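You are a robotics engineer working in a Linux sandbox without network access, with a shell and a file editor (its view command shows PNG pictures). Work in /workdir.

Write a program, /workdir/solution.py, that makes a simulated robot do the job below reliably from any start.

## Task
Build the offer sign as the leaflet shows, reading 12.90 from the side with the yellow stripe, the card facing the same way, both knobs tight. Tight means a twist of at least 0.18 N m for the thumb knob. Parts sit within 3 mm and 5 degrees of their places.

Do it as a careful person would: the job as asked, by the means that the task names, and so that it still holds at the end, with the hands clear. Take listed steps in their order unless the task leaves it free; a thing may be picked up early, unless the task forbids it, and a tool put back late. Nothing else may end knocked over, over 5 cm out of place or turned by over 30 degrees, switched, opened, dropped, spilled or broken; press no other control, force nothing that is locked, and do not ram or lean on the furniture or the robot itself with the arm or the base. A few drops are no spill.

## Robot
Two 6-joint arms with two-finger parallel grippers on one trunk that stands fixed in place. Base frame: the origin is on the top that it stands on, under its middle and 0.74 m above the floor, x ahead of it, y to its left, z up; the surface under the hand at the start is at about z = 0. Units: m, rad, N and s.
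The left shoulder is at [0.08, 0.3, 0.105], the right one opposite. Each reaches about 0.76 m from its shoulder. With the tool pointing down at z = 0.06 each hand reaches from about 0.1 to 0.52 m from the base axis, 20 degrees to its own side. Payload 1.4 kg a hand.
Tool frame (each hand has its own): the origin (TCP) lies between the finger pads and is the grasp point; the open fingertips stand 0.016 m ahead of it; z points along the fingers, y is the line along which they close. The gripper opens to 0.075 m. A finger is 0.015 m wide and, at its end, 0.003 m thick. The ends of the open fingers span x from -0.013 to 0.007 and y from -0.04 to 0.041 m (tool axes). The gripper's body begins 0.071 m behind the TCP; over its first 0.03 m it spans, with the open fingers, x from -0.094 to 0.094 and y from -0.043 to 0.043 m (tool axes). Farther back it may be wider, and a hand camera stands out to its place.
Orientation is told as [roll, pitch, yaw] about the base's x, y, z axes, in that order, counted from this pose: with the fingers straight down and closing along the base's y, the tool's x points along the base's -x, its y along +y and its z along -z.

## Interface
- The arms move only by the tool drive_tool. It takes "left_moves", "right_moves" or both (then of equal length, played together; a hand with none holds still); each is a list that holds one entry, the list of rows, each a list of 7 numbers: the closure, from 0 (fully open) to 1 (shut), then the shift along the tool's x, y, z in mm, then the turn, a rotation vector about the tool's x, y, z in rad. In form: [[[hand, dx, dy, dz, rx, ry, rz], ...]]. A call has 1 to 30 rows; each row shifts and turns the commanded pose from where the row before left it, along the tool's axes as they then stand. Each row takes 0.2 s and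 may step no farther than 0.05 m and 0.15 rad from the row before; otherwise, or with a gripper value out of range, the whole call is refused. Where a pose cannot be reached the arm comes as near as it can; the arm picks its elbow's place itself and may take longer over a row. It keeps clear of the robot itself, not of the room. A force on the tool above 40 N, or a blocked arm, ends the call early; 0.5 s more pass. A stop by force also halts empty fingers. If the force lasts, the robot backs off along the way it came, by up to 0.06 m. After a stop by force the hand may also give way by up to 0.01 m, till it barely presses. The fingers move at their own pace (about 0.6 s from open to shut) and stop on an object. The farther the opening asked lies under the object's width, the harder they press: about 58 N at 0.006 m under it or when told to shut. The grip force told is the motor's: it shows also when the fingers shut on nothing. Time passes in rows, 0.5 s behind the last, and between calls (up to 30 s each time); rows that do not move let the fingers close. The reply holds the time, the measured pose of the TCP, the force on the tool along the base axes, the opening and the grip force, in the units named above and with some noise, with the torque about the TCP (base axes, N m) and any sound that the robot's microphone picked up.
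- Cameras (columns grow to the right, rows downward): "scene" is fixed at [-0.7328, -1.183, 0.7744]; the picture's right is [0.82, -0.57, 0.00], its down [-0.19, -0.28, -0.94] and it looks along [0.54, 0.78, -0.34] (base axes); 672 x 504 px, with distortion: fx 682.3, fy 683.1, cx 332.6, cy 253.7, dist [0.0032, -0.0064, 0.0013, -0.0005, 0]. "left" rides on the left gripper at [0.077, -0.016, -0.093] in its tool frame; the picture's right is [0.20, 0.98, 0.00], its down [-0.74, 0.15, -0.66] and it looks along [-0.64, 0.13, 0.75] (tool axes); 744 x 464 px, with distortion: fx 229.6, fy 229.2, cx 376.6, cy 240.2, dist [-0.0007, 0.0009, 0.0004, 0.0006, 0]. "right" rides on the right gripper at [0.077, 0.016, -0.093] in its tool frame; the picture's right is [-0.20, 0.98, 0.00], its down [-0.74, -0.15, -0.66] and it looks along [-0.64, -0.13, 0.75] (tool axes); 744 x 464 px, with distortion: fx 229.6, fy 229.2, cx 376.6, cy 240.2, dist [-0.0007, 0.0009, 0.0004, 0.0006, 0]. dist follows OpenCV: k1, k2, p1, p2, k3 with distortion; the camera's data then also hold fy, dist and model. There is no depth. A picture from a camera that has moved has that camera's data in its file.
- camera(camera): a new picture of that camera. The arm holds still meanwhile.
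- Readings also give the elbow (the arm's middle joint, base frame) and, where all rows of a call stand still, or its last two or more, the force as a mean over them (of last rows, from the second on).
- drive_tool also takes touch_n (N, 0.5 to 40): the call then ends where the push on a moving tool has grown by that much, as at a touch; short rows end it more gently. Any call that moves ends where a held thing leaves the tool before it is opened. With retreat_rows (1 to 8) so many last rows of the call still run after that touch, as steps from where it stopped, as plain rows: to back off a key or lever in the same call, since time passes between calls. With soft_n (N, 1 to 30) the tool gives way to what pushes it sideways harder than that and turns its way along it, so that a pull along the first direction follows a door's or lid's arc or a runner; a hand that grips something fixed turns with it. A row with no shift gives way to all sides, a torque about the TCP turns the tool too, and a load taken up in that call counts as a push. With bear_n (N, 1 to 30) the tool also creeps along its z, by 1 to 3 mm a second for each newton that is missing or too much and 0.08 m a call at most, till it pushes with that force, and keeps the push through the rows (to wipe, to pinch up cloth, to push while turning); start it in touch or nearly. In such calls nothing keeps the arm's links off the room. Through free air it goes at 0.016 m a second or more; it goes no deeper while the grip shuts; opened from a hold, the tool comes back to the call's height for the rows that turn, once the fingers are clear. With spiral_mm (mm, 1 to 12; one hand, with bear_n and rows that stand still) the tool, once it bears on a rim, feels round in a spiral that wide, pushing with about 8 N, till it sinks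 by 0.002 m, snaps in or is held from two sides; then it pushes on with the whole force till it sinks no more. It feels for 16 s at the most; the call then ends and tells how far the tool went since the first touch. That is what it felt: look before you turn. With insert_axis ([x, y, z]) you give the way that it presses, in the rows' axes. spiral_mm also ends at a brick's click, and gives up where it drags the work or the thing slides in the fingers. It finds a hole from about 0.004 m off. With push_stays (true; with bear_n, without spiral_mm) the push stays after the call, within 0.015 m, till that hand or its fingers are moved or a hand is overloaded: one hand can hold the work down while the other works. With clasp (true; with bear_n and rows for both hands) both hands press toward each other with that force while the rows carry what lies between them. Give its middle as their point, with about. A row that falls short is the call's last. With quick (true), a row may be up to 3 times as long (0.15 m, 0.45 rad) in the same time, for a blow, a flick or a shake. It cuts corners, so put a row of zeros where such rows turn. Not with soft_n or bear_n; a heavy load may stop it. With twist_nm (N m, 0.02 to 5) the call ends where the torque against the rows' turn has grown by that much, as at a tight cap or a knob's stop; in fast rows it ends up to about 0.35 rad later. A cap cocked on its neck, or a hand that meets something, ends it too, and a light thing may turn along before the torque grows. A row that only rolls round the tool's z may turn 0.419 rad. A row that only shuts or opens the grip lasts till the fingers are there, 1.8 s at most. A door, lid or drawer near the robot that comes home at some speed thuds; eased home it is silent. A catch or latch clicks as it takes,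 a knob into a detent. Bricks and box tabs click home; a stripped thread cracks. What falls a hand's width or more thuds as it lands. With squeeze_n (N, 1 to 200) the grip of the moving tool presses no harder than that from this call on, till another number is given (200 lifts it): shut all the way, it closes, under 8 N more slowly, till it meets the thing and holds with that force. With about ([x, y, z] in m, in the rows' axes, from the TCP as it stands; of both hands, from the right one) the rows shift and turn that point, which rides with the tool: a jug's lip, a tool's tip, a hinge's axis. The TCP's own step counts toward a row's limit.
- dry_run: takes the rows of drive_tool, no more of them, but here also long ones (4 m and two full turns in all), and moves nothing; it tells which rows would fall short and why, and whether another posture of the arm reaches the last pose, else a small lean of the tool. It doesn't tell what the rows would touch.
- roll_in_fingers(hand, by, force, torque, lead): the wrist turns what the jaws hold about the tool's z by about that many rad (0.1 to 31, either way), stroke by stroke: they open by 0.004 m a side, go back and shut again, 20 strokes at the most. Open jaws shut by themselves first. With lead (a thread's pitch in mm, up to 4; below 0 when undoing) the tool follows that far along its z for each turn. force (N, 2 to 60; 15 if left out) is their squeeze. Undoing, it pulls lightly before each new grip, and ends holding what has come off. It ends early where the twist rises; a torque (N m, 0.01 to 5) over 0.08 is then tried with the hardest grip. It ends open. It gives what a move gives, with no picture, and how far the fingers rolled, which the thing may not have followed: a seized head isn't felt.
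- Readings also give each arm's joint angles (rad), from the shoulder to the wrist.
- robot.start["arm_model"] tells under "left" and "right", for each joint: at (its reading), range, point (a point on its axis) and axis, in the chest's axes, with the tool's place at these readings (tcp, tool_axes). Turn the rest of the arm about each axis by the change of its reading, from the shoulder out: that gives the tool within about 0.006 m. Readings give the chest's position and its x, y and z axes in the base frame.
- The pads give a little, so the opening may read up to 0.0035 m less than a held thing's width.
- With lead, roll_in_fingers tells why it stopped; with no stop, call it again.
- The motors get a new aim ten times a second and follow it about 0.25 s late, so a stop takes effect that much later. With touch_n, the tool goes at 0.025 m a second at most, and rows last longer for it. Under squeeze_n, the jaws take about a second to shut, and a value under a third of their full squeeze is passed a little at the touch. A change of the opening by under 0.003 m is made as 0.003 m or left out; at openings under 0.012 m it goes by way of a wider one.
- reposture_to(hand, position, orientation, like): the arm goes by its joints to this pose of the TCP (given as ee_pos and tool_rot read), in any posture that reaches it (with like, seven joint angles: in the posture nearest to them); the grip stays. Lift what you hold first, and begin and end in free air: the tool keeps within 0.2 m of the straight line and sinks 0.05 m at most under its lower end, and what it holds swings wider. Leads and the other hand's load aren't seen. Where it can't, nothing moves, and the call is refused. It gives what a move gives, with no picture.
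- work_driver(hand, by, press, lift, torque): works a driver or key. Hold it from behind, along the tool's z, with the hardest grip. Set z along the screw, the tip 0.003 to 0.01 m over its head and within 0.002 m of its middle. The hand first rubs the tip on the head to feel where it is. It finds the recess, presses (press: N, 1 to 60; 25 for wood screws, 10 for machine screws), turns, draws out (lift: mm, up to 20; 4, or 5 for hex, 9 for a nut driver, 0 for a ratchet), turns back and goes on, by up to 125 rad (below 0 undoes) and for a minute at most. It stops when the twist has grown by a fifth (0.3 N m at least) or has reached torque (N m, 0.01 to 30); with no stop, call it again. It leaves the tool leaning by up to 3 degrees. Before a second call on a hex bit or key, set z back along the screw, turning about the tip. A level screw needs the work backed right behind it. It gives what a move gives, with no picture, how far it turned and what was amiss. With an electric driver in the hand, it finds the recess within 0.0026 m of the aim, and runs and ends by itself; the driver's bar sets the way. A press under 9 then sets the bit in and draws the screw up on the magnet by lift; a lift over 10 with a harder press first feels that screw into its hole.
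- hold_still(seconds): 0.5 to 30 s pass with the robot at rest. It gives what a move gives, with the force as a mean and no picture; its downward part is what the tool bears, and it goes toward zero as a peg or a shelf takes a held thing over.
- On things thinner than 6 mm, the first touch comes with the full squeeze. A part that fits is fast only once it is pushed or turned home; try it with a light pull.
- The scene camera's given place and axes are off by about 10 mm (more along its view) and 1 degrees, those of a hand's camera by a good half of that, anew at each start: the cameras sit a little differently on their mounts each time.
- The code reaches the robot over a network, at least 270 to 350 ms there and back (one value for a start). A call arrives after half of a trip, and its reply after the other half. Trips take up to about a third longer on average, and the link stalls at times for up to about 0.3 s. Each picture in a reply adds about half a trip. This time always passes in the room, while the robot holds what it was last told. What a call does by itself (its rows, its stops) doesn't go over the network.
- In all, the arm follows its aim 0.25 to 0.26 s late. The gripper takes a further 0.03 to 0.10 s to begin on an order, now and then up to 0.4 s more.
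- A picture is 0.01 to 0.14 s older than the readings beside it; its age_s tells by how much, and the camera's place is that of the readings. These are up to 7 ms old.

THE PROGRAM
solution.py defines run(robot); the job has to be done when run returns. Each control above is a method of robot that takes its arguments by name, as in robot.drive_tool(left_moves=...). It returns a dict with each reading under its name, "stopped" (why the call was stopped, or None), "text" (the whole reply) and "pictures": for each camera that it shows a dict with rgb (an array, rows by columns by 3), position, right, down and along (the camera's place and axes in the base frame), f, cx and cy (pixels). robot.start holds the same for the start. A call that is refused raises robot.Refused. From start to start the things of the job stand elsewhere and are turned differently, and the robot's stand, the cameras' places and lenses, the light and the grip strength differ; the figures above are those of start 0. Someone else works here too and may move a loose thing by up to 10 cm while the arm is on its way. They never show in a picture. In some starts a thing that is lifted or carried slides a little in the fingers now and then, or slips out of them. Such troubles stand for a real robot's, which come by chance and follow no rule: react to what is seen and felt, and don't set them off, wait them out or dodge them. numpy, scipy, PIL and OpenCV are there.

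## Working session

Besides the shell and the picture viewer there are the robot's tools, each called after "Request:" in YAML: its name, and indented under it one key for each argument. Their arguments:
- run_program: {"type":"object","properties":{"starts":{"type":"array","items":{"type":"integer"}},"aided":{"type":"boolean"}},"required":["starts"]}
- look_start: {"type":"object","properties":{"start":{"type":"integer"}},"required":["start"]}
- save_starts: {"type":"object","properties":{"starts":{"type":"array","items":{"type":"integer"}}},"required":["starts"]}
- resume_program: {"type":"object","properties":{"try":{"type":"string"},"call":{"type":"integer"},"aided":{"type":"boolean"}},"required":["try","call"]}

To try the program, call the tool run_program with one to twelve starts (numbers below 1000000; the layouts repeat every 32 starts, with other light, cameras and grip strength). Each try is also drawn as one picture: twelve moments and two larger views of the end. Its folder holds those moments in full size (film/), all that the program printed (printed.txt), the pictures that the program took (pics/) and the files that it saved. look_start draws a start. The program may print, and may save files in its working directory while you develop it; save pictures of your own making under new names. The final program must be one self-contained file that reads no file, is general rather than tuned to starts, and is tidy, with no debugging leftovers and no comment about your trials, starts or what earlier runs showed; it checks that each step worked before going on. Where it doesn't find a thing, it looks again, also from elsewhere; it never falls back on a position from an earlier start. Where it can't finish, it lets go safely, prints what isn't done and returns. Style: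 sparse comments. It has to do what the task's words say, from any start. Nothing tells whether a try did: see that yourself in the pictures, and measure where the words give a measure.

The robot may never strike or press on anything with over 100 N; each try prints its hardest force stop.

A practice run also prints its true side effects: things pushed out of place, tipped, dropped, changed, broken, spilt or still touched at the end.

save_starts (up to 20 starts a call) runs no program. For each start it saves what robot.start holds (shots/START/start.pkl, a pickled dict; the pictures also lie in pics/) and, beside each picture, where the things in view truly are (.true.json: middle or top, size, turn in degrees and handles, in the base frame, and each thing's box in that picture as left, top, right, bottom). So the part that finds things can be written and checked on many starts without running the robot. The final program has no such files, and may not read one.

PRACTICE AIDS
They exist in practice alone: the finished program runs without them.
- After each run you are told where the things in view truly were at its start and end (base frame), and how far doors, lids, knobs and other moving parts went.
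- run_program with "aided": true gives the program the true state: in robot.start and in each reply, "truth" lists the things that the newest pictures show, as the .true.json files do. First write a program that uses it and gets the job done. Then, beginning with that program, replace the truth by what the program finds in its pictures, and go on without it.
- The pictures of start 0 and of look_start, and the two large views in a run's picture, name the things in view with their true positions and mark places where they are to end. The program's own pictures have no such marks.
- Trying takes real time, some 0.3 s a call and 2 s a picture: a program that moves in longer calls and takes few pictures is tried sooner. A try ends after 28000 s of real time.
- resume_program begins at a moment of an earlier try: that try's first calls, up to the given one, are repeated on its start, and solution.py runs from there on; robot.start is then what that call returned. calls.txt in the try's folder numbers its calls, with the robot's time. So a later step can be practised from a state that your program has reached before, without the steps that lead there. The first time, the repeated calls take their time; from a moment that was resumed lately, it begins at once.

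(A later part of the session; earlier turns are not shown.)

```bash
cd /workdir && cat src/n_* src/p_* src/q_* src/r_* src/z_*
```

```text
# ---------------------------------------------------------------- where the parts go

TILE_PLACES = dict(zip(PRICE, np.array([-63.5, -30, -3.5, 23.5, 60.5]) * MM))
FEET = {POST: 0.014, TILE_RAIL: 0.04, CARD_RAIL: 0.094, CARD: 0.105, TOP_RAIL: 0.162, KNOB: 0.179}
FEET.update(dict.fromkeys(TILES.values(), 0.048))
SHOULDER, STUD_TOP, KNOB_HOME = 0.162, 0.184, 0.184


def place(shape, x=0, yaw=0):
    """A part's place in the frame of the base."""
    return frame((x, 0, FEET[shape] + (shape.size[2] - BASE.size[2]) / 2), rot(2, yaw))


def rises(*heights):
    return np.outer(heights, EZ)


def post_seats(base, x):
    return [Seat(base, place(POST, x, yaw), rises(0.03, 0.015, 0)) for yaw in np.arange(4) * QUARTER]


def rail_seats(base, shape, drops):
    heights = np.r_[STUD_TOP + np.array([0.007, -0.007]), SHOULDER - np.arange(0.007, 0.2, 0.025)]
    heights -= FEET[shape]
    return [Seat(base, place(shape, 0, yaw), rises(*heights[heights > drop + 0.004], drop), 25 * drop)
            for yaw in (0, np.pi) for drop in drops]


def tile_seats(rail, mark):
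    """A tile comes in clear of its inner neighbour, from above or from a side, and closes up to it.

    The outer ones push the row together.
    """
    shape, x = TILES[mark], TILE_PLACES[mark]
    clear, push = 0.006 * np.sign(x) * (mark != "."), -0.0015 * np.sign(x) * (mark in "10")
    local, end = inv(place(TILE_RAIL)) @ place(shape, x), [(clear, 0, 0.01), (push, 0, 0.01), (push / 2, 0, 0)]
    return [Seat(rail, local, [(clear, 0, 0.056), *end]),
            *(Seat(rail, local, [(clear, y, 0.014), (clear, y / 2, 0.014), *end], 0.7) for y in (-0.034, 0.034))]


def card_seats(rail):
    return [Seat(rail, inv(place(CARD_RAIL)) @ place(CARD), rises(0.014, 0))]


def knob_seats(base, x):
    return [Seat(base, place(KNOB, x, yaw), rises(0.012, 0)) for yaw in np.arange(12) * np.pi / 6]


def holder_seats(holder, shape):
    return [Seat(holder, frame(spot, rot(2, yaw)), rises(0.03, 0.015, 0)) for spot in IN_HOLDER.get(shape, ())
            for yaw in np.arange(0, 4, 1 if shape is POST else 2) * QUARTER]
# ---------------------------------------------------------------- turning the knobs

KNOB_GAP, LIGHT_GRIP, TIGHT = 0.04, 8, 0.32
SINKING = np.array([0, 0, 0.6, 0, 0, 0]) * 1e-3


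class Turner(Handler):
    """Runs a knob down with a grip that slips when it seats, then twists it tight by the wrist's torque."""

    def stroke_for(self, knob):
        """The arm, its grasp and the yaws of the longest clockwise stroke about the knob."""
        boxes, yaws, strokes = self.obstacles([knob]), np.arange(0, -4 * np.pi, -0.1), []
        for arm, tilt in itertools.product(self.arms, np.arange(-0.8, 0.81, 0.1)):
            grasp = frame(0.004 * EZ, rot(1, tilt) @ DOWN) @ frame(-0.009 * EZ)
            q = arm.solve(frame(pos(knob.T), rot(2, yaws)) @ grasp)
            free = within_limits(q, 0.08)
            free[free] = self.clearance(arm, q[free], KNOB_GAP, boxes, working=True, alone=True) > TIGHTEST
            runs = np.split(np.arange(len(yaws)), np.flatnonzero(np.diff(free)) + 1)
            strokes += [(0.1 * len(run) - abs(tilt), arm, grasp, yaws[run]) for run in runs if free[run].sum() > 6]
        if not strokes:
            raise Failure("a knob is out of reach for turning")
        return max(strokes, key=lambda stroke: stroke[0])[1:]

    def twist(self, arm, knob, step):
        """Turn on about the knob in small steps, giving the wrist's torque about the upright after each."""
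        start, centre = arm.tool(), frame(pos(knob.T))
        for k in itertools.count(1):
            goals = self.drive.reach(arm, [centre @ frame(R=rot(2, -step * k)) @ inv(centre) @ start])
            self.drive.follow(arm, goals, push=1e-9)
            arm.goal = goals[-1]
            yield self.drive.reply[arm.name + "_wrist_torque"][2]

    def twists_tight(self, arm, knob, idle, room):
        """Twist the firmly held knob for as long as it resists; whether it took the torque wanted."""
        last = 0
        for k, torque in zip(range(int(room / 0.04)), self.twist(arm, knob, 0.04)):
            note("twist", torque - idle, None)
            if min(torque - idle, last + 0.05) > TIGHT:
                return True
            if k >= 3 and torque - idle < 0.08:
                break
            last = torque - idle
        return False

    def tighten(self, knob):
        (arm, grasp, yaws), drive = self.stroke_for(knob), self.drive
        note("stroke " + arm.name, [yaws[0], yaws[-1], grasp[2, 0]], knob)
        self.park(self.other(arm))
        drive.grip(arm, KNOB_GAP)
        knob.T = frame(pos(knob.T), rot(2, yaws[0]))
        self.approach(arm, knob, grasp)
        idle, tight = np.median(list(itertools.islice(self.twist(arm, knob, 0.04), 6))[2:]), False
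        note("idle", idle, None)

        def tools(angles):
            return frame(pos(knob.T), rot(2, angles)) @ grasp

        drive.line(arm, tools(yaws[0]))
        for turns in np.arange(0, 11, (yaws[0] - yaws[-1]) / 2 / np.pi):
            self.loosen(knob, knob.scatter(SINKING))
            self.look(arm)
            note("turn %.1f" % turns, None, knob)
            drive.settle(arm, tools(yaws[0]), 0.009 * EZ[None], 0.0012, tries=2)
            firm = turns > 4 or knob.T[2, 3] < KNOB_HOME + 0.001
            drive.grip(arm, 0, 200 if firm else LIGHT_GRIP)
            if arm.gap < 0.02:
                drive.grip(arm, KNOB_GAP)
                self.withdraw(arm, knob)
                raise Astray(knob)
            tight = firm and self.twists_tight(arm, knob, idle, min(yaws[0] - yaws[-1], 0.8))
            if tight:
                break
            goals = drive.reach(arm, tools(yaws[2 * firm:]))
            drive.follow(arm, goals, np.array([drive.lead(arm, q, -3 * EZ, TIP) for q in goals]), squeeze_n=LIGHT_GRIP)
            drive.grip(arm, KNOB_GAP)
            drive.follow(arm, drive.reach(arm, tools(yaws[::-1])))
        drive.grip(arm, KNOB_GAP)
        self.withdraw(arm, knob)
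        self.loosen(knob, knob.scatter(SINKING))
        self.look(arm)
        note("turned", None, knob)
        if not tight or knob.T[2, 3] > KNOB_HOME + 0.003:
            raise Trouble("the knob does not tighten")
# ---------------------------------------------------------------- drawing far things nearer

Stroke = namedtuple("Stroke", "cost arm poses press pushed")
# How far past the thing's middle and under its top the fingertips go, their push, the stroke's length and a cost.
RAKINGS = [(past, 0.007, 0, past + length, 10 * past - 15 * length) for past, length in grid([0.024, 0.034, 0.048], [0.04, 0.1])]
RAKINGS.append((0.007, -0.002, 4, 0.035, 3))


class Raker(Turner):
    """Draws a thing that lies too far away to be grasped over the table, with the shut fingers behind it or on it."""

    def rake_strokes(self, arm, thing, low):
        fixed = self.obstacles(low)
        swing, pitch, roll = grid(np.arange(-0.6, 0.61, 0.15), np.arange(0.3, 1, 0.08), [-1.6, 0, 1.6]).T
        offsets = [0, -0.2, 0.2, -0.35, 0.35] if thing in self.rails else [0]
        for offset, veer, raking in itertools.product(offsets, [0, -0.3, 0.3, -0.6, 0.6], RAKINGS):
            past, depth, press, length, cost = raking
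            spot = apply(thing.T, offset * thing.shape.size * EX) * [1, 1, 2]
            bearing = np.arctan2(*(spot - arm.home)[1::-1])
            pull = -length * rot(2, bearing + veer)[:, 0]
            swept = apply(shifted(thing.T, np.outer(np.linspace(0.2, 0.9, 8), pull)), thing.shape.rim)
            turns = rot(2, bearing + swing) @ rot(1, -pitch) @ rot(2, roll) @ DOWN
            stages = np.array([0.03 * EZ, 0 * EZ, pull / 2, pull, pull + 0.03 * EZ])[:, None]
            poses = frame(spot - past * unit(pull) - depth * EZ + stages - turns @ TIP, turns)
            q = arm.solve(poses)
            room = 1.0 * (within_limits(q).all(0) & (gaps_to_boxes(swept, 0, fixed).min() > 0.015))
            for stage, boxes in zip(q, [self.obstacles([thing] if press else [])] * 2 + [fixed] * 3):
                left = room > 0.008
                room[left] = np.minimum(room[left], self.clearance(arm, stage[left], 0, boxes, working=True, alone=True))
            pushed = [each for each in low if each is not thing and gaps_to_boxes(swept, 0, each.boxes()).min() < 0.01]
            costs = (cost + pitch + abs(swing) / 2 + ramp(room, 0.025, 0.008) + ramp(q[1, :, 2] - ELBOW_BEND, 0.7, 0.2)
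                     + 3 * norm(spot - arm.home) - 2 * abs(offset) + abs(veer) + 2 * len(pushed))
            for k in np.flatnonzero(room > 0.008):
                yield Stroke(costs[k], arm, poses[:, k], press, pushed)

    def best_stroke(self, thing):
        low = [each for each in self.loose_things() if each in (thing, *self.rails, *self.knobs)]
        strokes = [stroke for arm in self.arms if thing.T[2, 3] < 0.016 for stroke in self.rake_strokes(arm, thing, low)]
        return min(strokes, key=lambda stroke: stroke.cost, default=None)

    def rake(self, thing, stroke):
        """Gives the things that have been moved."""
        arm, drive = stroke.arm, self.drive
        pull, poses = pos(stroke.poses[3]) - pos(stroke.poses[1]), inv(thing.T) @ stroke.poses
        note("rake " + arm.name, [stroke.cost, stroke.press, norm(pull), len(stroke.pushed)], thing)
        self.park(self.other(arm))
        self.go(arm, self.stand_off(arm, thing.T @ poses[0], 0.06))
        self.check_table(arm, thing)
        drive.grip(arm, 0, LIGHT_GRIP)
        poses = thing.T @ poses
        self.go(arm, arm.solve(poses[0]))
        drive.line(arm, poses[1], push=0)
        note("landed", r1(apply(inv(thing.T) @ arm.tool(), TIP)), thing)
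        for T in poses[[1, 3]]:
            drive.line(arm, T, 0.003, drive.lead(arm, arm.solve(T), -stroke.press * EZ, TIP))
            note("dragged", r1(apply(inv(thing.T) @ arm.tool(), TIP)), thing)
        drive.line(arm, shifted(arm.tool(), 0.03 * EZ), push=0)
        for each in (thing, *stroke.pushed):
            self.put(each, shifted(each.T, 0.7 * pull))
        return [thing, *stroke.pushed]
# ---------------------------------------------------------------- the job

class Builder(Raker):
    """Takes the leaflet's steps in their order, and sorts out what goes wrong on the way."""

    def sits(self, thing, seats):
        """Whether a thing lies in one of the seats. Tiles have play along their groove until the row is full."""
        if thing.T is None or thing.arm:
            return False
        errors = np.array([between(np.eye(4), inv(seat.place()) @ thing.T) for seat in seats])
        if thing.shape is KNOB:
            errors[:, 2], errors[:, 5] = np.maximum(errors[:, 2], 0), 0
        if thing in self.tiles:
            errors[:, 0] *= 0.7
        return ((abs(errors[:, :3]).max(1) < 0.003) & (norm(errors[:, 3:]) < 0.08)).any()

    def relocate(self, things, guesses):
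        """Find things that have been moved, missed or dropped."""
        first, was, arm = things[0], things[0].pose(), things[0].arm
        if arm:
            self.unhand(arm, was)
            self.drive.line(arm, shifted(arm.tool(), -0.015 * arm.tool()[:3, 2]))
        if arm or was[2, 3] > 0.03:
            self.tumbled.add(first)
        self.find_again(things, guesses)
        if first.T is not None and norm(pos(first.T) - pos(was)) < 0.006:
            self.trusted.add(first)
        for thing in self.known():
            if thing in things and thing.name[-1] in PRICE:
                self.unread.add(thing)
            elif thing in things and thing.T[2, 3] < 0.03 and (thing in self.tumbled or thing.T[2, 2] < 0.9):
                self.tumbled.add(thing)
                self.turn_over(thing)
        note("found", None, first)

    def seat_for(self, arm, seats):
        """The seat that suits the way a thing now lies in the fingers; None if none does."""
        costs = [seat.cost + self.hold_costs(arm, arm.held, seat.poses())[0] for seat in seats]
        return seats[np.argmin(costs)] if min(costs, default=np.inf) < np.inf else None

    def put_away(self, arm):
        """Set the held thing down where it rests safely: in the holder if it came from there, else on the table."""
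        thing = arm.held
        self.park(self.other(arm))
        seat = self.seat_for(arm, [seat for seat in holder_seats(self.holder, thing.shape)
                                   if all(norm(pos(seat.place()) - pos(each.T)) > 0.02 for each in self.stowed)])
        if seat:
            self.insert(arm, seat)
            self.stowed.append(thing)
            return
        for turns, path in itertools.product(stances_of(thing.shape), (LIFT, LIFT + 0.005 * EZ)):
            spots = np.array([*self.free_spots(thing, turns), self.taken_from])
            spots = spots[pos(spots)[:, 2] < 0.03]
            costs = self.hold_costs(arm, thing, lifted(spots, path))[:, 0] + 3 * norm(pos(spots) - pos(thing.pose()))
            if costs.min(initial=np.inf) < np.inf:
                return self.set_down(arm, Seat(self.base, inv(self.base.T) @ spots[costs.argmin()], path, final=False))
        raise Failure(f"there is no place to set the {thing.name} down")

    def row_stands(self):
        """Measure the fitted tiles anew in the last two pictures; whether they are all still in their places."""
        for tile in self.built.intersection(self.tiles):
            if max(self.locate(tile, self.pictures[-2:], tile.scatter(PUSHED)), default=1) < 0.3:
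                self.lost.append(tile)
            if tile in self.lost or not self.sits(tile, tile_seats(self.rails[0], tile.name[-1])):
                self.built.remove(tile)
                return False
        return True

    def carry(self, thing, plan, seats):
        """Bring a thing that has just been lifted to its seat; if it won't go in, set it down again.

        A black part that has tumbled and twice fails to go in is taken to be upside down.
        """
        arm, seat = plan.arm, plan.seat
        if isinstance(seat, Meeting):
            self.hand_over(arm, seat)
            arm, seat = thing.arm, self.seat_for(thing.arm, seats)
        for attempt in range(4):
            if seat is None:
                break
            try:
                return self.insert(arm, seat) if seat.final else self.set_down(arm, seat)
            except Trouble as trouble:
                note("trouble: %s" % trouble, None, thing)
                if isinstance(trouble, Astray) or not arm.held:
                    raise
            self.back_out(arm, seat)
            self.loosen(thing, thing.scatter(IN_HAND, TIP))
            self.look_with_both(arm, thing)
            if thing in self.tiles and not self.row_stands():
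                self.put_away(arm)
                raise RowUpset("the tiles do not stay in their places")
            self.park(self.other(arm))
            if attempt % 2 and thing in self.tumbled and thing.shape.colour == DARK:
                middle = frame(thing.shape.boxes[0, :3])
                thing.T = thing.T @ middle @ frame(R=rot(0, np.pi)) @ inv(middle)
            seat = self.seat_for(arm, seats)
        self.put_away(arm)

    def install(self, thing, seats, only_nearer=False):
        self.trusted, self.tried = set(), []
        self.built.discard(thing)
        places = [seat.place() for seat in seats[:1] + holder_seats(self.holder, thing.shape)[::4]]
        for _ in range(14):
            try:
                if self.lost:
                    self.relocate(self.lost, places if self.lost[0] is thing else [])
                    self.lost = []
                if thing.T is None:
                    raise Failure(f"the {thing.name} is nowhere to be seen")
                if thing.arm:
                    self.put_away(thing.arm)
                if thing in self.unread and self.read_again(thing):
                    self.unread.remove(thing)
                if only_nearer and self.in_reach_later(thing):
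                    return
                if self.sits(thing, seats):
                    if thing.shape is KNOB:
                        self.tighten(thing)
                    return self.built.add(thing)
                by_table = only_nearer or thing in self.unread
                plan = self.plan(thing, seats, by_table)
                note("plan", None if plan is None else [plan.cost, plan.arm.side, plan.seat.final, plan.seat.path[-1, 2]], thing)
                if plan:
                    self.fetch(thing, plan)
                    self.carry(thing, plan, [] if by_table else seats)
                    self.pictures = self.pictures[-1:]
                elif stroke := self.best_stroke(thing):
                    self.lost = self.rake(thing, stroke)
                else:
                    raise OutOfReach(f"the {thing.name} is out of reach")
            except Trouble as trouble:
                note("trouble: %s" % trouble, None, thing)
                if isinstance(trouble, Astray):
                    self.lost = [trouble.thing]
        raise Failure(f"the {thing.name} could not be fitted")

    def in_reach_later(self, thing):
        """Whether a thing could still be grasped with the sign in the way."""
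        poses = {part: self.base.T @ place(part.shape) for part in (self.card, *self.rails)}
        poses.update({post: self.base.T @ place(POST, x * MM) for post, x in zip(self.posts, (-SPAN, SPAN))})
        now = {part: part.T for part in poses}
        for part in poses.keys() - {thing}:
            part.T = poses[part]
        count = sum(np.isfinite(self.hold_costs(arm, thing, lifted(thing.T))).sum() for arm in self.arms)
        for part in now:
            part.T = now[part]
        return count >= 6

    def gather(self):
        """Bring nearer beforehand what the growing sign would put out of reach."""
        for thing in (*self.rails, *self.knobs):
            seats = knob_seats(self.base, SPAN * MM) if thing in self.knobs else rail_seats(self.base, thing.shape, [0])
            with suppress(OutOfReach):
                self.install(thing, seats, only_nearer=True)

    def fit_rail(self, rail, drops):
        self.install(rail, rail_seats(self.base, rail.shape, drops))
        if rail.T[:3, 0] @ self.base.T[:3, 0] < 0:
            rail.T = rail.T @ frame(R=rot(2, np.pi))

    def fit_pair(self, things, seats_at):
        """Fit two like parts at the sign's two ends, each at the end that it is nearer to."""
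        for thing, x in zip(sorted(things, key=lambda thing: pos(thing.T) @ self.base.T[:3, 0]), (-SPAN * MM, SPAN * MM)):
            self.install(thing, seats_at(self.base, x))

    def fit_tiles(self):
        """Fill the row from its middle, then read it once more."""
        row = {tile: tile_seats(self.rails[0], mark) for mark in ".2910" for tile in self.tiles if tile.name[-1] == mark}
        for _ in range(4):
            with suppress(RowUpset):
                for tile, seats in row.items():
                    self.install(tile, seats)
                for tile in row:
                    self.read_again(tile)
                if all(self.sits(tile, seats) for tile, seats in row.items()):
                    return
        raise Failure("the tiles do not stay in their places")

    def find_parts(self):
        self.survey()
        missing = [thing.name for thing in self.things if thing.T is None and thing not in (self.leaflet, *self.tiles)]
        if missing:
            raise Failure("not to be seen: " + ", ".join(missing))
        self.read_tiles()

    def steps(self):
        tile_rail, card_rail, top_rail = self.rails
        return [("finding the parts", self.find_parts),
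                ("drawing far parts nearer", self.gather),
                ("the posts", partial(self.fit_pair, self.posts, post_seats)),
                ("the tile rail", partial(self.fit_rail, tile_rail, (0, 0.01, 0.02, 0.035, 0.06))),
                ("the price", self.fit_tiles),
                ("the card rail", partial(self.fit_rail, card_rail, (0, 0.015))),
                ("the card", lambda: self.install(self.card, card_seats(card_rail))),
                ("the top rail", partial(self.fit_rail, top_rail, (0,))),
                ("the knobs", partial(self.fit_pair, self.knobs, knob_seats))]

    def let_go(self, arm):
        """Lower the held thing till it touches something, and open the fingers there."""
        height = apply(arm.held.pose(), arm.held.shape.rim)[:, 2].min()
        with suppress(Trouble):
            self.drive.line(arm, shifted(arm.tool(), -height * EZ), push=0, touch_n=12)
        self.unhand(arm, arm.held.pose())
        self.drive.grip(arm, arm.gap + OPENING)

    def clear_hand(self, arm):
        """Set down what a hand holds and take the hand away; whether that worked."""
        for attempt in range(4):
            with suppress(Failure):
                if arm.has_lost():
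                    self.unhand(arm, arm.held.pose())
                if attempt >= 2:
                    if arm.held:
                        self.let_go(arm)
                    self.drive.rise(arm)
                if arm.held:
                    self.put_away(arm)
                self.park(arm)
                return True
        return False

    def clear_hands(self):
        for arm in sorted(self.arms, key=lambda arm: arm.held is None):
            if not self.clear_hand(arm):
                print(f"Not done: taking the {arm.name} hand away")
def run(robot):
    job = Builder(robot)
    steps = job.steps()
    try:
        while steps:
            steps[0][1]()
            steps.pop(0)
        print("The sign is built.")
    except Exception as error:
        print(f"Not done: {', '.join(name for name, _ in steps)} ({error})")
    job.clear_hands()
```

```bash
cd /workdir && cat dev/common.py dev/r_all.py dev/r_drops.py dev/r_droptest.py tools/build.py tools/ed.py dev/rel.py dev/off.py
```

```text
import pickle, time, io, os, sys, traceback
NAMES={'sign base':'base','post holder':'holder','sign post':'post','offer card':'card','thumb knob':'knob','offer sign leaflet':'leaflet'}
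def tname(n): return NAMES.get(n,'tile' if n.endswith('tile') else n)
class Rec:
    """counts calls, keeps the truth"""
    def __init__(self, robot):
        self._r=robot; self.start=robot.start; self.Refused=robot.Refused; self.n=0; self.log=[]; self.truth={}; self.last=robot.start
        self._t(robot.start)
    def _t(self,r):
        for t in r.get('truth') or []:
            for k in [k for k,o in self.truth.items() if k[0]==t['name'] and (t['name'] not in('sign post','thumb knob') or np.linalg.norm(np.subtract(o['centre'],t['centre']))<0.02)]: del self.truth[k]
            self.truth[(t['name'],tuple(t['centre']))]=t
        if r.get('truth') is not None: self.now=r['truth']
    def __getattr__(self,n):
        f=getattr(self._r,n)
        def g(**kw):
            try: r=f(**kw)
            except self.Refused as e:
                print('REFUSED',n,e);raise
            self.n+=1;self._t(r)
            if r.get('clock',0)>LIMIT[0]: LIMIT[0]+=300;raise RuntimeError('dev time limit')
            if n!='camera': self.last=r
            if r.get('stopped'): print('STOP',self.n,r['stopped'])
            odd=[l for l in r.get('text','').split('\n') if any(w in l for w in('reach','sound','hear','short','clear of'))]
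            if odd: say('ODD',self.n,odd)
            return r
        return g
def shapes():
    out={k:v for k,v in globals().items() if isinstance(v,Shape)};out.update({'T'+k:v for k,v in TILES.items()});return out
class Pk(pickle.Pickler):
    def persistent_id(self,o):
        if isinstance(o,Shape): return ('shape',[k for k,v in shapes().items() if v is o][0])
        if isinstance(o,Rec): return ('robot',0)
        if isinstance(o,type) and globals().get(o.__name__) is o and o.__module__==Shape.__module__: return ('cls',o.__name__)
        return None
class Upk(pickle.Unpickler):
    robot=None
    def persistent_load(self,p): return shapes()[p[1]] if p[0]=='shape' else globals()[p[1]] if p[0]=='cls' else self.robot
def dump(job,name,keep=None):
    j=copy.copy(job);j.pools={}
    def slim(p):
        p=copy.copy(p)
        for k in('colours','free','window'): p.__dict__.pop(k,None)
        return p
    j.pictures=[slim(p) for p in (job.pictures if keep is None else job.pictures[-keep:])];j.windows={a:slim(p) for a,p in job.windows.items()}
    j.truth=list(job.drive.robot.truth.values());j.call=job.drive.robot.n
    with open(name,'wb') as f: Pk(f).dump(j)
def restore(name,robot=None):
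    u=Upk(open(name,'rb'));u.robot=robot;j=u.load();j.pools={a:posture_pool(a) for a in j.arms}
    if robot is not None: robot.n=j.call;j.drive.take(robot.start)
    return j
def tpose(t): return frame(t['centre'],rot(2,np.radians(t['yaw'])))
def same(x,t):
    n=tname(t['name'])
    return x.name==n or n=='tile' and len(x.name)==6 and x.name[:5]=='tile '
def compare(job,truth):
    tb=[t for t in truth if t['name']=='sign base'][0];G=tpose(tb)@inv(job.base.T);out=[]
    for t in truth:
        c=[x for x in job.things if same(x,t)]
        if not c: continue
        c=[x for x in c if x.T is not None]
        if not c: out.append((t['name'],None));continue
        x=min(c,key=lambda x:norm(pos(G@x.pose())-t['centre']));P=G@x.pose()
        out.append((t['name'],(pos(P)-t['centre'])/MM,np.degrees(wrap(yaw_of(P)-np.radians(t['yaw']))),x))
    return out
def faults(job,truth):
    bad=[]
    for n,e,*r in compare(job,truth):
        if e is None or norm(e)>(4 if 'leaf' not in n else 45): bad.append((n,None if e is None else np.round(e).tolist()))
        elif tname(n)=='tile' and len(r[1].name)==6 and MARK[n.split()[1]] in PRICE and (r[1].name[-1]!=MARK[n.split()[1]] or abs(r[0])>12): bad.append((n,r[1].name,round(r[0])))
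        elif tname(n)=='card' and abs(r[0])>12: bad.append((n,round(r[0])))
    return bad
LIMIT=[4000];LOOKS=[];JOB=[None];TILT=[0];LOG=[None]
def say(*a):
    if LOG[0] is None: LOG[0]=open('log.txt','w')
    print(*a,file=LOG[0],flush=True)
def r1(v,k=1000): return np.round(np.asarray(v,float)*k,1).tolist()
def truth_of(job,thing):
    """true pose (yaw only) in the belief's frame, from the newest reply that listed it"""
    rob=job.drive.robot;tr=list(rob.truth.values());tb=[t for t in tr if t['name']=='sign base']
    if not tb: return None
    G=job.base.T@inv(tpose(tb[0]));P=thing.pose()
    c=[t for t in getattr(rob,'now',[]) if same(thing,t)]
    if not c: return None
    t=min(c,key=lambda t:norm(pos(G@tpose(t))-pos(P)));T=G@tpose(t);TILT[0]=t.get('tilt')
    return T if norm(pos(T)-pos(P))<0.05 else None
def note(what,val,thing):
    job=JOB[0]
    if job is None: return print(what,val)
    s='%4d %s %s'%(job.drive.robot.n,what,np.round(val,4) if val is not None else None)
    if thing is not None and thing.T is not None:
        B=inv(job.base.T);P=B@thing.pose();T=truth_of(job,thing)
        s+=' %s bel %s tilt %s yaw %.1f'%(thing.name,r1(pos(P)+[0,0,.018]),r1(P[:2,2]),np.degrees(yaw_of(P)))
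        if T is not None: s+=' err %s %.1f t%s'%(r1(pos(P)-pos(B@T)),np.degrees(wrap(yaw_of(P)-yaw_of(B@T),QUARTER)),TILT[0])
        if T is not None and thing.arm: s+=' hand %s'%r1(apply(inv(thing.arm.tool()),pos(T)))
    if what=='both': LOOKS.append((job.drive.robot.n,truth_of(job,thing),TILT[0]));pickle.dump(LOOKS,open('truths.pkl','wb'))
    say(s)
def resume(path,robot,cls):
    robot=Rec(robot);job=restore(path,robot);job.__class__=cls;JOB[0]=job
    for t in job.truth: robot.truth[(t['name'],tuple(t['centre']))]=t
    return robot,job
def fix_gauge(job):
    job.correct(np.eye(len(job.cov))[job.base.slots],1e10*np.eye(6),np.zeros(6))
MARK=dict(one='1',two='2',nine='9',zero='0',three='3',six='6',point='.')
def true_tiles(job):
    tr=list(job.drive.robot.truth.values());G=job.base.T@inv(tpose([t for t in tr if t['name']=='sign base'][0]));out={}
    for t in tr:
        if tname(t['name'])=='tile':
            m=MARK[t['name'].split()[1]];T=G@tpose(t);x=min(job.tiles,key=lambda x:norm(pos(x.T)-pos(T)));x.shape=TILES[m];job.put(x,T);out[m]=x
    return out
def install(job,thing,seats):
    for _ in range(4):
        plan=job.plan(thing,seats);arm,seat=plan.arm,plan.seat;t=seat.poses()[-1]@plan.grasp
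        say('PLAN',thing.name,arm.name,round(plan.cost,2),'w',plan.width,'final',seat.final,'tilt',int(np.degrees(np.arccos(-t[2,2]))*np.sign(t[2,0]+1e-9)),r1(apply(plan.grasp,TIP)))
        job.fetch(thing,plan)
        if seat.final:
            job.hover(arm,seat);job.lower(arm,seat);job.release(arm,seat.bearer.T@seat.local);note('watched',job.look(job.other(arm))[thing],thing);return
        job.go(arm,arm.solve(seat.poses()[0]@inv(thing.T)));note('over',job.look(arm)[thing],thing)
        job.drive.line(arm,shifted(seat.poses()[-1],-0.002*EZ)@inv(thing.T),push=0);note('set',None,thing)
        job.release(arm,seat.poses()[-1]);job.put(thing,seat.poses()[-1]);note('again',job.look(arm)[thing],thing)
def keep(job,arm,thing):
    """state before a look with both cameras, for offline tests"""
    if JOB[0] is None or not hasattr(job.drive.robot,'n'): return
    j=copy.copy(job);j.pools={};j.pictures=[];j.windows={};j.call=job.drive.robot.n;j.truth=list(job.drive.robot.truth.values());j.focus=arm,thing
    with open('looks.pkl','ab') as f: Pk(f).dump(j)
def drive_steps(job,robot,first=0):
    t0=time.process_time();steps=job.steps()
    try:
        for k,(name,step) in enumerate(steps):
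            if k<first: continue
            say('=====',name,'call',robot.n,'cpu',round(time.process_time()-t0),'clock',robot.last.get('clock'))
            step();dump(job,'s%d.pkl'%k,None if k==0 else 3)
            if k==0: print('BAD',faults(job,list(robot.truth.values())))
        print('DONE')
    except Exception as e:
        print('FAILED in',name,repr(e));say(traceback.format_exc());dump(job,'fail.pkl')
    try: job.clear_hands()
    except Exception as e: print('clear',repr(e));say(traceback.format_exc())
    import resource
    print('cpu',round(time.process_time()-t0),'calls',robot.n,'rss',resource.getrusage(0).ru_maxrss//1024)
def run(robot):
    robot=Rec(robot);job=JOB[0]=Builder(robot);drive_steps(job,robot)
# forced drops: the fingers open for a moment on the way
DROP=[0];DRNG=[None];NREL=[0]
_travel=Driver.travel
def travel(self,arm,corners):
    if DROP[0] and arm.held and abs(corners[-1]-arm.q).max()>0.3:
        DROP[0]-=1;path=[arm.goal]+list(corners);f=DRNG[0].uniform(0.3,0.9)*len(corners);k=int(f)
        _travel(self,arm,path[1:k+1]+[path[k]+(f-k)*(path[k+1]-path[k])])
        note('DROP',None,arm.held)
        c=float(np.clip(1-(arm.gap+0.004)/FULL_GAP,0,1));w=DRNG[0].choice([-1,1])*0.1;v=DRNG[0].uniform(-.1,.1)
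        self.command(arm,moves=[[[1,0,0,-10,w,v,0],[c,0,0,0,w,v,0],[c,0,0,0,-w,-v,0],[c,0,0,0,-w,-v,0],[c,0,0,10,0,0,0]]+[[1,0,0,0,0,0,0]]*7],squeeze_n=200)
    _travel(self,arm,corners)
Driver.travel=travel
_relocate=Builder.relocate
def relocate(self,things,guesses):
    try: _relocate(self,things,guesses)
    finally:
        self.focus=things[0];dump(self,'rel%d.pkl'%self.drive.robot.n)
        if things[0].T is not None: say('UP',np.round(things[0].T[2,:3],2))
        say('TRUE',[(t['name'],r1(apply(inv(tpose([b for b in self.drive.robot.truth.values() if b['name']=='sign base'][0])),t['centre'])+[0,0,.018]),t.get('tilt')) for t in self.drive.robot.truth.values() if same(things[0],t) and (t.get('tilt') or things[0] not in self.tiles)])
Builder.relocate=relocate
def run(robot):
    LIMIT[0]=1800;robot=Rec(robot);job=JOB[0]=Builder(robot)
    rng=DRNG[0]=np.random.default_rng(int(np.asarray(robot.start['pictures']['scene']['rgb']).sum()))
    job.find_parts();dump(job,'s0.pkl')
    price=[t for t in job.tiles if t.name[-1] in PRICE]
    work=[job.posts[0],*job.rails,price[rng.integers(5)],job.knobs[0]]
    for i in rng.permutation(len(work)):
        thing=work[i]
        if robot.last['clock']>1250: break
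        try:
            say('=====',thing.name,robot.last['clock'])
            if not job.in_reach_later(thing) and thing.shape is not POST: continue
            spots=job.free_spots(thing,UPRIGHT,60,shared=True);spots=spots[norm(pos(spots)-pos(thing.T))>.2][:4]
            if not len(spots): spots=job.free_spots(thing,UPRIGHT,6)
            seats=post_seats(job.base,.1) if thing.shape is POST else [Seat(job.base,inv(job.base.T)@T) for T in spots]
            DROP[0]=1;job.install(thing,seats);job.built.discard(thing);note('END',None,thing);print('ok',thing.name,TILT[0],end='; ')
        except Exception as e:
            print('FAILED',thing.name,repr(e));say(traceback.format_exc());job.focus=thing;dump(job,'fail%d.pkl'%robot.n);job.lost=[];job.clear_hands()
    job.clear_hands();print('cpu',round(time.process_time()))
import glob,sys,os
def source(extra=()):
    return '\n\n'.join(open(f).read().rstrip('\n')+'\n' for f in sorted(glob.glob('/workdir/src/[a-z]*.py'))+list(extra))
def load(extra=()):
    """build the library as module 'sol'"""
    os.makedirs('/tmp/b',exist_ok=True);p='/tmp/b/sol%d.py'%os.getpid();open(p,'w').write(source(extra))
    import importlib.util
    sp=importlib.util.spec_from_file_location('sol',p);m=importlib.util.module_from_spec(sp);sys.modules['sol']=m;sp.loader.exec_module(m)
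    import numpy as np;np.set_printoptions(precision=4,suppress=True,linewidth=170)
    return m
if __name__=='__main__':
    s=source(sys.argv[1:])
    if len(sys.argv)==1: s=''.join(l for l in s.splitlines(True) if not l.lstrip().startswith(('note(','keep(')))
    open('/workdir/solution.py','w').write(s)
def _p(p): return p if '/' in p else __import__('glob').glob('/workdir/src/'+p+'*.py')[0]
def sub(p,a,b,new):
    p=_p(p);s=open(p).read();assert s.count(a)==1,(p,a,s.count(a));i=s.index(a);j=s.index(b,i+1) if b else len(s);open(p,'w').write(s[:i]+new+s[j:])
def rep(p,a,b,n=1):
    p=_p(p);s=open(p).read();assert s.count(a)==n,(p,a,s.count(a));open(p,'w').write(s.replace(a,b))
from off import *
import re
def cases(runs='032'):
    for f in sorted(glob.glob(f'/workdir/runs/{runs}_start*/rel*.pkl'),key=lambda f:[int(x) for x in re.findall(r'\d+',f)]):
        yield '%s/%s'%tuple(re.findall(r'\d+',f)[1:]),f
def case(name,runs='032'):
    s,c=name.split('/');return Upk(open(f'/workdir/runs/{runs}_start{s}/rel{c}.pkl','rb')).load()
import sys;sys.path.insert(0,'/workdir/tools');sys.path.insert(0,'/workdir/dev')
import build;build.load(['/workdir/dev/common.py'])
from sol import *
import sol,pickle,time,glob
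from mont import mont
def draw(p,items,k=1,boxes=[],flip=True):
    im=cv2.resize(np.ascontiguousarray(p.rgb[...,::-1].astype(np.uint8)),None,fx=k,fy=k,interpolation=cv2.INTER_CUBIC)
    for shape,T in items:
        o=Outline(p,shape,T,boxes)
        if not len(o.points): continue
        u,n,J=o.project(T);d,w=o.nearest_edges(u,n,2)
        for ui,di,wi in zip(u,d,w):
            x,y=np.round((ui+.5)*k-.5).astype(int);c=(255,0,0) if wi==0 else (0,255,0) if abs(di)<.8 else (255,0,255)
            if k>1: cv2.circle(im,(int(x),int(y)),1,c,-1)
            else: im[y:y+2,x:x+2]=c
    return im[::-1,::-1].copy() if flip else im
def cmap(p):
    pal=np.array([(255,0,0),(255,255,255),(0,0,255),(0,255,255),(0,255,0),(0,100,200),(0,0,0)],np.float32)
    return (np.clip(np.moveaxis(p.colours,0,-1).astype(np.float32).clip(0,40)/40@pal,0,255)*(.3+.7*p.free[...,None])).astype(np.uint8)[::-1,::-1].copy()
def crop(p,point,size=60,k=5,items=[],gamma=1):
    u=p.pixels(apply(inv(p.pose()),point));im=draw(p,items,k,flip=False)
    im=cv2.getRectSubPix(im,(size*k,size*k),tuple(((u+.5)*k).tolist()))[::-1,::-1].copy()
    return (255*(im/255.)**gamma).astype(np.uint8)
def latest(s,name='survey.pkl'): return sorted(glob.glob(f'/workdir/runs/*_start{s}/{name}'))[-1]
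def lines(p,items,k,point,size):
    """zoomed crop with thin model edges"""
    u0=p.pixels(apply(inv(p.pose()),point));M=np.array([[k,0,size*k/2-k*u0[0]],[0,k,size*k/2-k*u0[1]]])
    im=cv2.warpAffine(np.ascontiguousarray(p.rgb[...,::-1]),M,(size*k,size*k),flags=cv2.INTER_CUBIC)
    for shape,T in items:
        o=Outline(p,shape,T,[])
        if len(o.points):
            for u in o.project(T)[0]: cv2.circle(im,tuple(np.round((M@np.r_[u,1])*4).astype(int).tolist()),5,(0,255,0) if shape is not BASE else (255,0,255),-1,cv2.LINE_AA,2)
    return im[::-1,::-1].copy()
def sheet(ims,n,name='a'):
    ims=list(ims)
    while len(ims)%n: ims.append(ims[0]*0)
    cv2.imwrite(f'/workdir/view/{name}.png',np.vstack([np.hstack(ims[k:k+n]) for k in range(0,len(ims),n)]))
SH={'base':BASE,'holder':HOLDER,'card':CARD,'post':POST,'knob':KNOB,'tile rail':TILE_RAIL,'card rail':CARD_RAIL,'top rail':TOP_RAIL,'leaflet':LEAFLET}
def true_items(job):
    G=job.base.T@inv(tpose([t for t in job.truth if t['name']=='sign base'][0]));out=[]
    for t in job.truth:
        n=tname(t['name']);T=G@tpose(t)
        if n=='tile': out.append((TILES[MARK[t['name'].split()[1]]],T))
        elif n=='leaflet': out.append((LEAFLET,T@frame((0,-0.0295,0),LEAFLET_LEAN)))
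        elif n in SH: out.append((SH[n],T))
    return out
sol.Dev=sol.Reader
import json
def load_pic(job,d,n,gap=0.075):
    arm=job.arms[n.endswith('right')];s=json.load(open(f'/workdir/runs/{d}/pics/{n}.json'));s['rgb']=cv2.imread(f'/workdir/runs/{d}/pics/{n}.png')[...,::-1].copy()
    arm.q=joint_angles(shifted(camera_told(s)@job.drive.tool_from_camera[arm],-arm.home));arm.gap=gap;arm.way=np.zeros(6)
    return Picture(arm,job.arms,s)
import os
def pic_names(d):
    """call number -> picture name"""
    calls=[int(l.split()[0]) for l in open(f'/workdir/runs/{d}/calls.txt') if l.split() and l.split()[0].isdigit() and l.split()[-1]=='camera']
    pics=sorted([f[:-4] for f in os.listdir(f'/workdir/runs/{d}/pics') if f.endswith('png') and not f.startswith('000')],key=lambda f:int(f.split('_')[0]))
    return dict(zip(calls,pics[-len(calls):]))
def raw(d,call): 
    return cv2.imread(f'/workdir/runs/{d}/pics/{pic_names(d)[call]}.png')[::-1,::-1].copy()
def looks(run):
    f=open(f'/workdir/runs/{run}/looks.pkl','rb');out={}
    while True:
        try: j=Upk(f).load()
        except EOFError: return out
        out[j.call]=j
def tightest(j,arm,tool,gap,skip,n=3):
    q=arm.solve(tool[None]);c,r=arm.balls(q,gap);out=[]
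    for t in j.known():
        if t in skip: continue
        g=gaps_to_boxes(c,r,t.boxes())[0];k=g.argmin()
        if g[k]<.02: out.append((round(g[k]*1000,1),t.name,r1(apply(inv(tool),c[0,k])),round(r[k]*1000,1)))
    return sorted(out)[:n]
```

```bash
cd /workdir/dev && export OMP_NUM_THREADS=1 && cat > y1.py <<'E'
from rel import *
for n,f in cases():
    j=Upk(open(f,'rb')).load();t=j.focus
    G=j.base.T@inv(tpose([b for b in j.truth if b['name']=='sign base'][0]))
    c=[(x['name'],r1(apply(inv(j.base.T)@G,x['centre'])+[0,0,.018]),x.get('tilt'),x['yaw']) for x in j.truth if same(t,x) and (x.get('tilt') or t not in j.tiles)]
    print(n,t.name,len(j.pictures),None if t.T is None else r1(apply(inv(j.base.T),pos(t.T))+[0,0,.018]),c[:3])
print(j.truth[0]); print(cv2.__version__)
E
python y1.py; cat show.py
```

```text
1/175 tile rail 4 [-249.2, 266.2, 6.9] [('tile rail', [-249.0, 265.0, 7.0], 180, 99.0)]
1/288 card rail 3 [-273.0, 62.2, 10.1] [('card rail', [-272.0, 62.0, 10.0], 0, -79.0)]
1/456 knob 5 [61.8, -67.3, 132.8] [('thumb knob', [-363.0, -96.0, 10.0], 0, -22.0), ('thumb knob', [-363.0, -95.0, 40.0], 0, -22.0), ('thumb knob', [79.0, -108.0, 112.0], 8, -64.0)]
1/486 knob 7 [71.8, -133.5, 9.9] [('thumb knob', [-363.0, -96.0, 10.0], 0, -22.0), ('thumb knob', [-363.0, -95.0, 40.0], 0, -22.0), ('thumb knob', [79.0, -108.0, 112.0], 8, -64.0)]
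1/618 knob 9 [241.0, -29.2, 9.4] [('thumb knob', [-363.0, -96.0, 10.0], 0, -22.0), ('thumb knob', [-363.0, -95.0, 40.0], 0, -22.0), ('thumb knob', [79.0, -108.0, 112.0], 8, -64.0)]
2/193 card rail 18 None [('card rail', [246.0, 70.0, 12.0], 90, 124.0)]
2/248 knob 9 [307.9, 62.2, 9.8] [('thumb knob', [-307.0, -51.0, 10.0], 0, 163.0), ('thumb knob', [-308.0, -51.0, 31.0], 1, 163.0), ('thumb knob', [285.0, 76.0, 98.0], 30, -170.0)]
2/345 knob 5 [360.5, -121.5, 10.1] [('thumb knob', [-307.0, -51.0, 10.0], 0, 163.0), ('thumb knob', [-308.0, -51.0, 31.0], 1, 163.0), ('thumb knob', [285.0, 76.0, 98.0], 30, -170.0)]
2/367 knob 4 [399.5, -73.8, 9.9] [('thumb knob', [-307.0, -51.0, 10.0], 0, 163.0), ('thumb knob', [-308.0, -51.0, 31.0], 1, 163.0), ('thumb knob', [285.0, 76.0, 98.0], 30, -170.0)]
2/431 knob 5 [370.6, -131.5, 10.1] [('thumb knob', [-307.0, -51.0, 10.0], 0, 163.0), ('thumb knob', [-308.0, -51.0, 31.0], 1, 163.0), ('thumb knob', [285.0, 76.0, 98.0], 30, -170.0)]
3/171 knob 4 [27.0, -77.7, 9.9] [('thumb knob', [-134.0, -115.0, 10.0], 0, -125.0), ('thumb knob', [-133.0, -115.0, 31.0], 1, -125.0), ('thumb knob', [-212.0, 96.0, 10.0], 0, -123.0)]
5/149 tile 0 4 [113.3, 174.6, 7.0] [('figure one tile', [192.0, 201.0, 7.0], 90, -128.0), ('figure zero tile', [113.0, 174.0, 7.0], 90, -24.0)]
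5/170 tile 1 4 [191.6, 200.8, 7.0] [('figure one tile', [192.0, 201.0, 7.0], 90, -128.0), ('figure zero tile', [113.0, 174.0, 7.0], 90, -24.0)]
5/351 post 22 None [('sign post', [-81.0, 175.0, 91.0], 0, -86.0), ('sign post', [-81.0, 175.0, 114.0], 1, -86.0), ('sign post', [-25.0, 110.0, 172.0], 4, -111.0)]
5/384 top rail 4 [21.1, 258.0, 12.0] [('top rail', [21.0, 257.0, 12.0], 90, 79.0)]
5/527 tile rail 20 None [('tile rail', [-226.0, 199.0, 24.0], 90, 1.0)]
8/189 knob 7 [76.9, -157.5, 9.8] [('thumb knob', [-246.0, 7.0, 10.0], 0, -17.0), ('thumb knob', [-247.0, 6.0, 35.0], 1, -17.0), ('thumb knob', [-0.0, -53.0, 85.0], 6, 1.0)]
8/214 knob 4 [77.7, -158.5, 10.2] [('thumb knob', [-246.0, 7.0, 10.0], 0, -17.0), ('thumb knob', [-247.0, 6.0, 35.0], 1, -17.0), ('thumb knob', [-0.0, -53.0, 85.0], 6, 1.0)]
10/227 post 22 None [('sign post', [-98.0, 95.0, 91.0], 0, -86.0), ('sign post', [-95.0, 95.0, 118.0], 0, -86.0), ('sign post', [4.0, 1.0, 192.0], 7, -78.0)]
10/319 card rail 20 None [('card rail', [-41.0, -180.0, 12.0], 90, -164.0)]
10/344 knob 4 [-384.6, 101.3, 10.1] [('thumb knob', [-4.0, 299.0, 10.0], 0, -78.0), ('thumb knob', [-384.0, 101.0, 10.0], 0, 161.0)]
10/388 knob 4 [-302.6, 225.5, 10.0] [('thumb knob', [-386.0, 102.0, 10.0], 0, 161.0), ('thumb knob', [-385.0, 102.0, 35.0], 0, 161.0), ('thumb knob', [-317.0, 141.0, 147.0], 26, 146.0)]
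12/246 post 23 None [('sign post', [-3.0, 118.0, 91.0], 0, -81.0), ('sign post', [-2.0, 119.0, 116.0], 0, -80.0), ('sign post', [29.0, 63.0, 174.0], 1, -83.0)]
12/350 card rail 22 None [('card rail', [-166.0, -4.0, 22.0], 85, -44.0)]
12/416 tile . 13 [303.5, 258.6, 7.0] [('decimal point tile', [303.0, 258.0, 7.0], 90, -156.0)]
12/483 knob 4 [-270.6, -20.5, 10.1] [('thumb knob', [-88.0, -119.0, 10.0], 0, -127.0), ('thumb knob', [-270.0, -20.0, 10.0], 0, -84.0)]
13/234 tile 0 23 None [('figure zero tile', [-16.0, 80.0, 7.0], 90, -60.0)]
13/254 knob 3 [-43.5, 131.7, 13.8] [('thumb knob', [2.0, 95.0, 10.0], 0, 75.0), ('thumb knob', [-169.0, -151.0, 10.0], 0, 94.0), ('thumb knob', [-43.0, 132.0, 14.0], 90, -107.0)]
13/273 post 7 [110.5, -4.5, 171.2] [('sign post', [-40.0, 165.0, 91.0], 0, -90.0), ('sign post', [-39.0, 164.0, 120.0], 1, -90.0), ('sign post', [37.0, 44.0, 177.0], 6, -85.0)]
13/359 post 22 None [('sign post', [-40.0, 165.0, 91.0], 0, -90.0), ('sign post', [-39.0, 164.0, 120.0], 1, -90.0), ('sign post', [37.0, 44.0, 177.0], 6, -85.0)]
13/407 knob 7 [-153.6, -150.4, 10.0] [('thumb knob', [2.0, 95.0, 10.0], 0, 75.0), ('thumb knob', [-167.0, -151.0, 26.0], 2, 94.0), ('thumb knob', [-189.0, -115.0, 196.0], 22, 94.0)]
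13/470 knob 4 [173.0, 80.3, 10.1] [('thumb knob', [2.0, 95.0, 10.0], 0, 75.0), ('thumb knob', [-189.0, -115.0, 196.0], 22, 94.0), ('thumb knob', [-153.0, -152.0, 10.0], 180, 164.0)]
14/161 tile 2 3 [-338.2, 171.7, 7.0] [('figure two tile', [-344.0, 177.0, 7.0], 90, 8.0)]
14/189 tile 2 3 [-345.4, 179.0, 7.1] [('figure two tile', [-344.0, 179.0, 7.0], 90, 8.0)]
14/289 card rail 3 [54.1, -128.0, 12.2] [('card rail', [54.0, -127.0, 12.0], 90, 85.0)]
14/438 post 19 None [('sign post', [-24.0, 86.0, 91.0], 0, -90.0), ('sign post', [-24.0, 86.0, 113.0], 1, -90.0), ('sign post', [0.0, 43.0, 140.0], 14, -150.0)]
14/476 knob 4 [-306.2, 170.5, 9.7] [('thumb knob', [-301.0, -63.0, 10.0], 0, 96.0), ('thumb knob', [-300.0, -65.0, 37.0], 0, 96.0), ('thumb knob', [-175.0, 174.0, 87.0], 6, 130.0)]
14/559 knob 4 [-6.4, 367.3, 10.0] [('thumb knob', [-301.0, -63.0, 10.0], 0, 96.0), ('thumb knob', [-300.0, -65.0, 37.0], 0, 96.0), ('thumb knob', [-175.0, 174.0, 87.0], 6, 130.0)]
14/585 knob 5 [2.3, 438.7, 9.9] [('thumb knob', [-301.0, -63.0, 10.0], 0, 96.0), ('thumb knob', [-300.0, -65.0, 37.0], 0, 96.0), ('thumb knob', [-175.0, 174.0, 87.0], 6, 130.0)]
15/246 post 22 None [('sign post', [-45.0, 142.0, 91.0], 0, -92.0), ('sign post', [-46.0, 141.0, 122.0], 0, -92.0), ('sign post', [34.0, 57.0, 158.0], 6, -140.0)]
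15/283 tile rail 5 [32.3, 216.0, 12.1] [('tile rail', [33.0, 217.0, 12.0], 90, -103.0)]
15/431 tile 2 21 None [('figure two tile', [128.0, 225.0, 25.0], 30, -88.0)]
15/475 tile 1 6 [-51.8, 60.6, 15.5] [('figure two tile', [128.0, 225.0, 25.0], 30, -88.0)]
15/525 tile 1 7 [-51.7, 63.5, 7.0] [('figure two tile', [128.0, 225.0, 25.0], 30, -88.0)]
16/233 post 22 None [('sign post', [-92.0, 109.0, 91.0], 1, -86.0), ('sign post', [-92.0, 109.0, 119.0], 1, -86.0), ('sign post', [-78.0, 75.0, 128.0], 4, -86.0)]
16/268 knob 4 [-334.8, 106.3, 13.8] [('thumb knob', [-249.0, -52.0, 10.0], 0, 46.0), ('thumb knob', [-248.0, -51.0, 37.0], 0, 46.0), ('thumb knob', [-218.0, 120.0, 64.0], 7, -63.0)]
16/375 tile rail 4 [-280.3, -45.9, 6.9] [('tile rail', [-280.0, -46.0, 7.0], 0, 113.0)]
16/500 top rail 20 None [('top rail', [-205.0, 171.0, 25.0], 29, 97.0)]
17/165 tile rail 4 [-280.4, 13.4, 6.9] [('tile rail', [-280.0, 13.0, 7.0], 0, -76.0)]
17/299 post 23 None [('sign post', [-34.0, 132.0, 91.0], 0, -78.0), ('sign post', [-34.0, 132.0, 116.0], 1, -78.0), ('sign post', [29.0, 37.0, 162.0], 4, -76.0)]
17/407 knob 24 None [('thumb knob', [-394.0, 140.0, 10.0], 0, 20.0), ('thumb knob', [-394.0, 138.0, 33.0], 1, 20.0), ('thumb knob', [-177.0, 8.0, 73.0], 13, -47.0)]
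17/444 tile 2 4 [-73.0, -136.4, 7.0] [('figure two tile', [-73.0, -136.0, 7.0], 90, 129.0)]
{'name': 'sign post', 'centre': [0.382, -0.116, 0.091], 'size': [0.02, 0.02, 0.17], 'yaw': -78.0, 'tilt': 0, 'foot_top_z': [0.006, 0.176]}
4.12.0
# python dev/show.py run call[:zoom] ... : raw pictures side by side
import sys,os,cv2,numpy as np
d=sys.argv[1]
calls=[int(l.split()[0]) for l in open(f'/workdir/runs/{d}/calls.txt') if l.split() and l.split()[0].isdigit() and l.split()[-1]=='camera']
pics=sorted([f for f in os.listdir(f'/workdir/runs/{d}/pics') if f.endswith('png') and not f.startswith('000')],key=lambda f:int(f.split('_')[0]))
names=dict(zip(calls,pics[-len(calls):]));ims=[]
for a in sys.argv[2:]:
    a=[float(x) for x in a.split(':')];c=max(k for k in names if k<=a[0]);im=cv2.imread(f'/workdir/runs/{d}/pics/{names[c]}')[::-1,::-1].copy()
    if len(a)>1:
        z=a[1];cx,cy=a[2:4] if len(a)>2 else (372,232);im=cv2.warpAffine(im,np.array([[z,0,372-z*cx],[0,z,232-z*cy]]),(744,464),flags=cv2.INTER_CUBIC)
    cv2.putText(im,'%d %s'%(c,names[c][4:-4]),(5,20),0,.7,(0,255,0),2);ims.append(im)
while len(ims)%2: ims.append(ims[0]*0)
cv2.imwrite('/workdir/view/a.png',np.vstack([np.hstack(ims[k:k+2]) for k in range(0,len(ims),2)]))
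```

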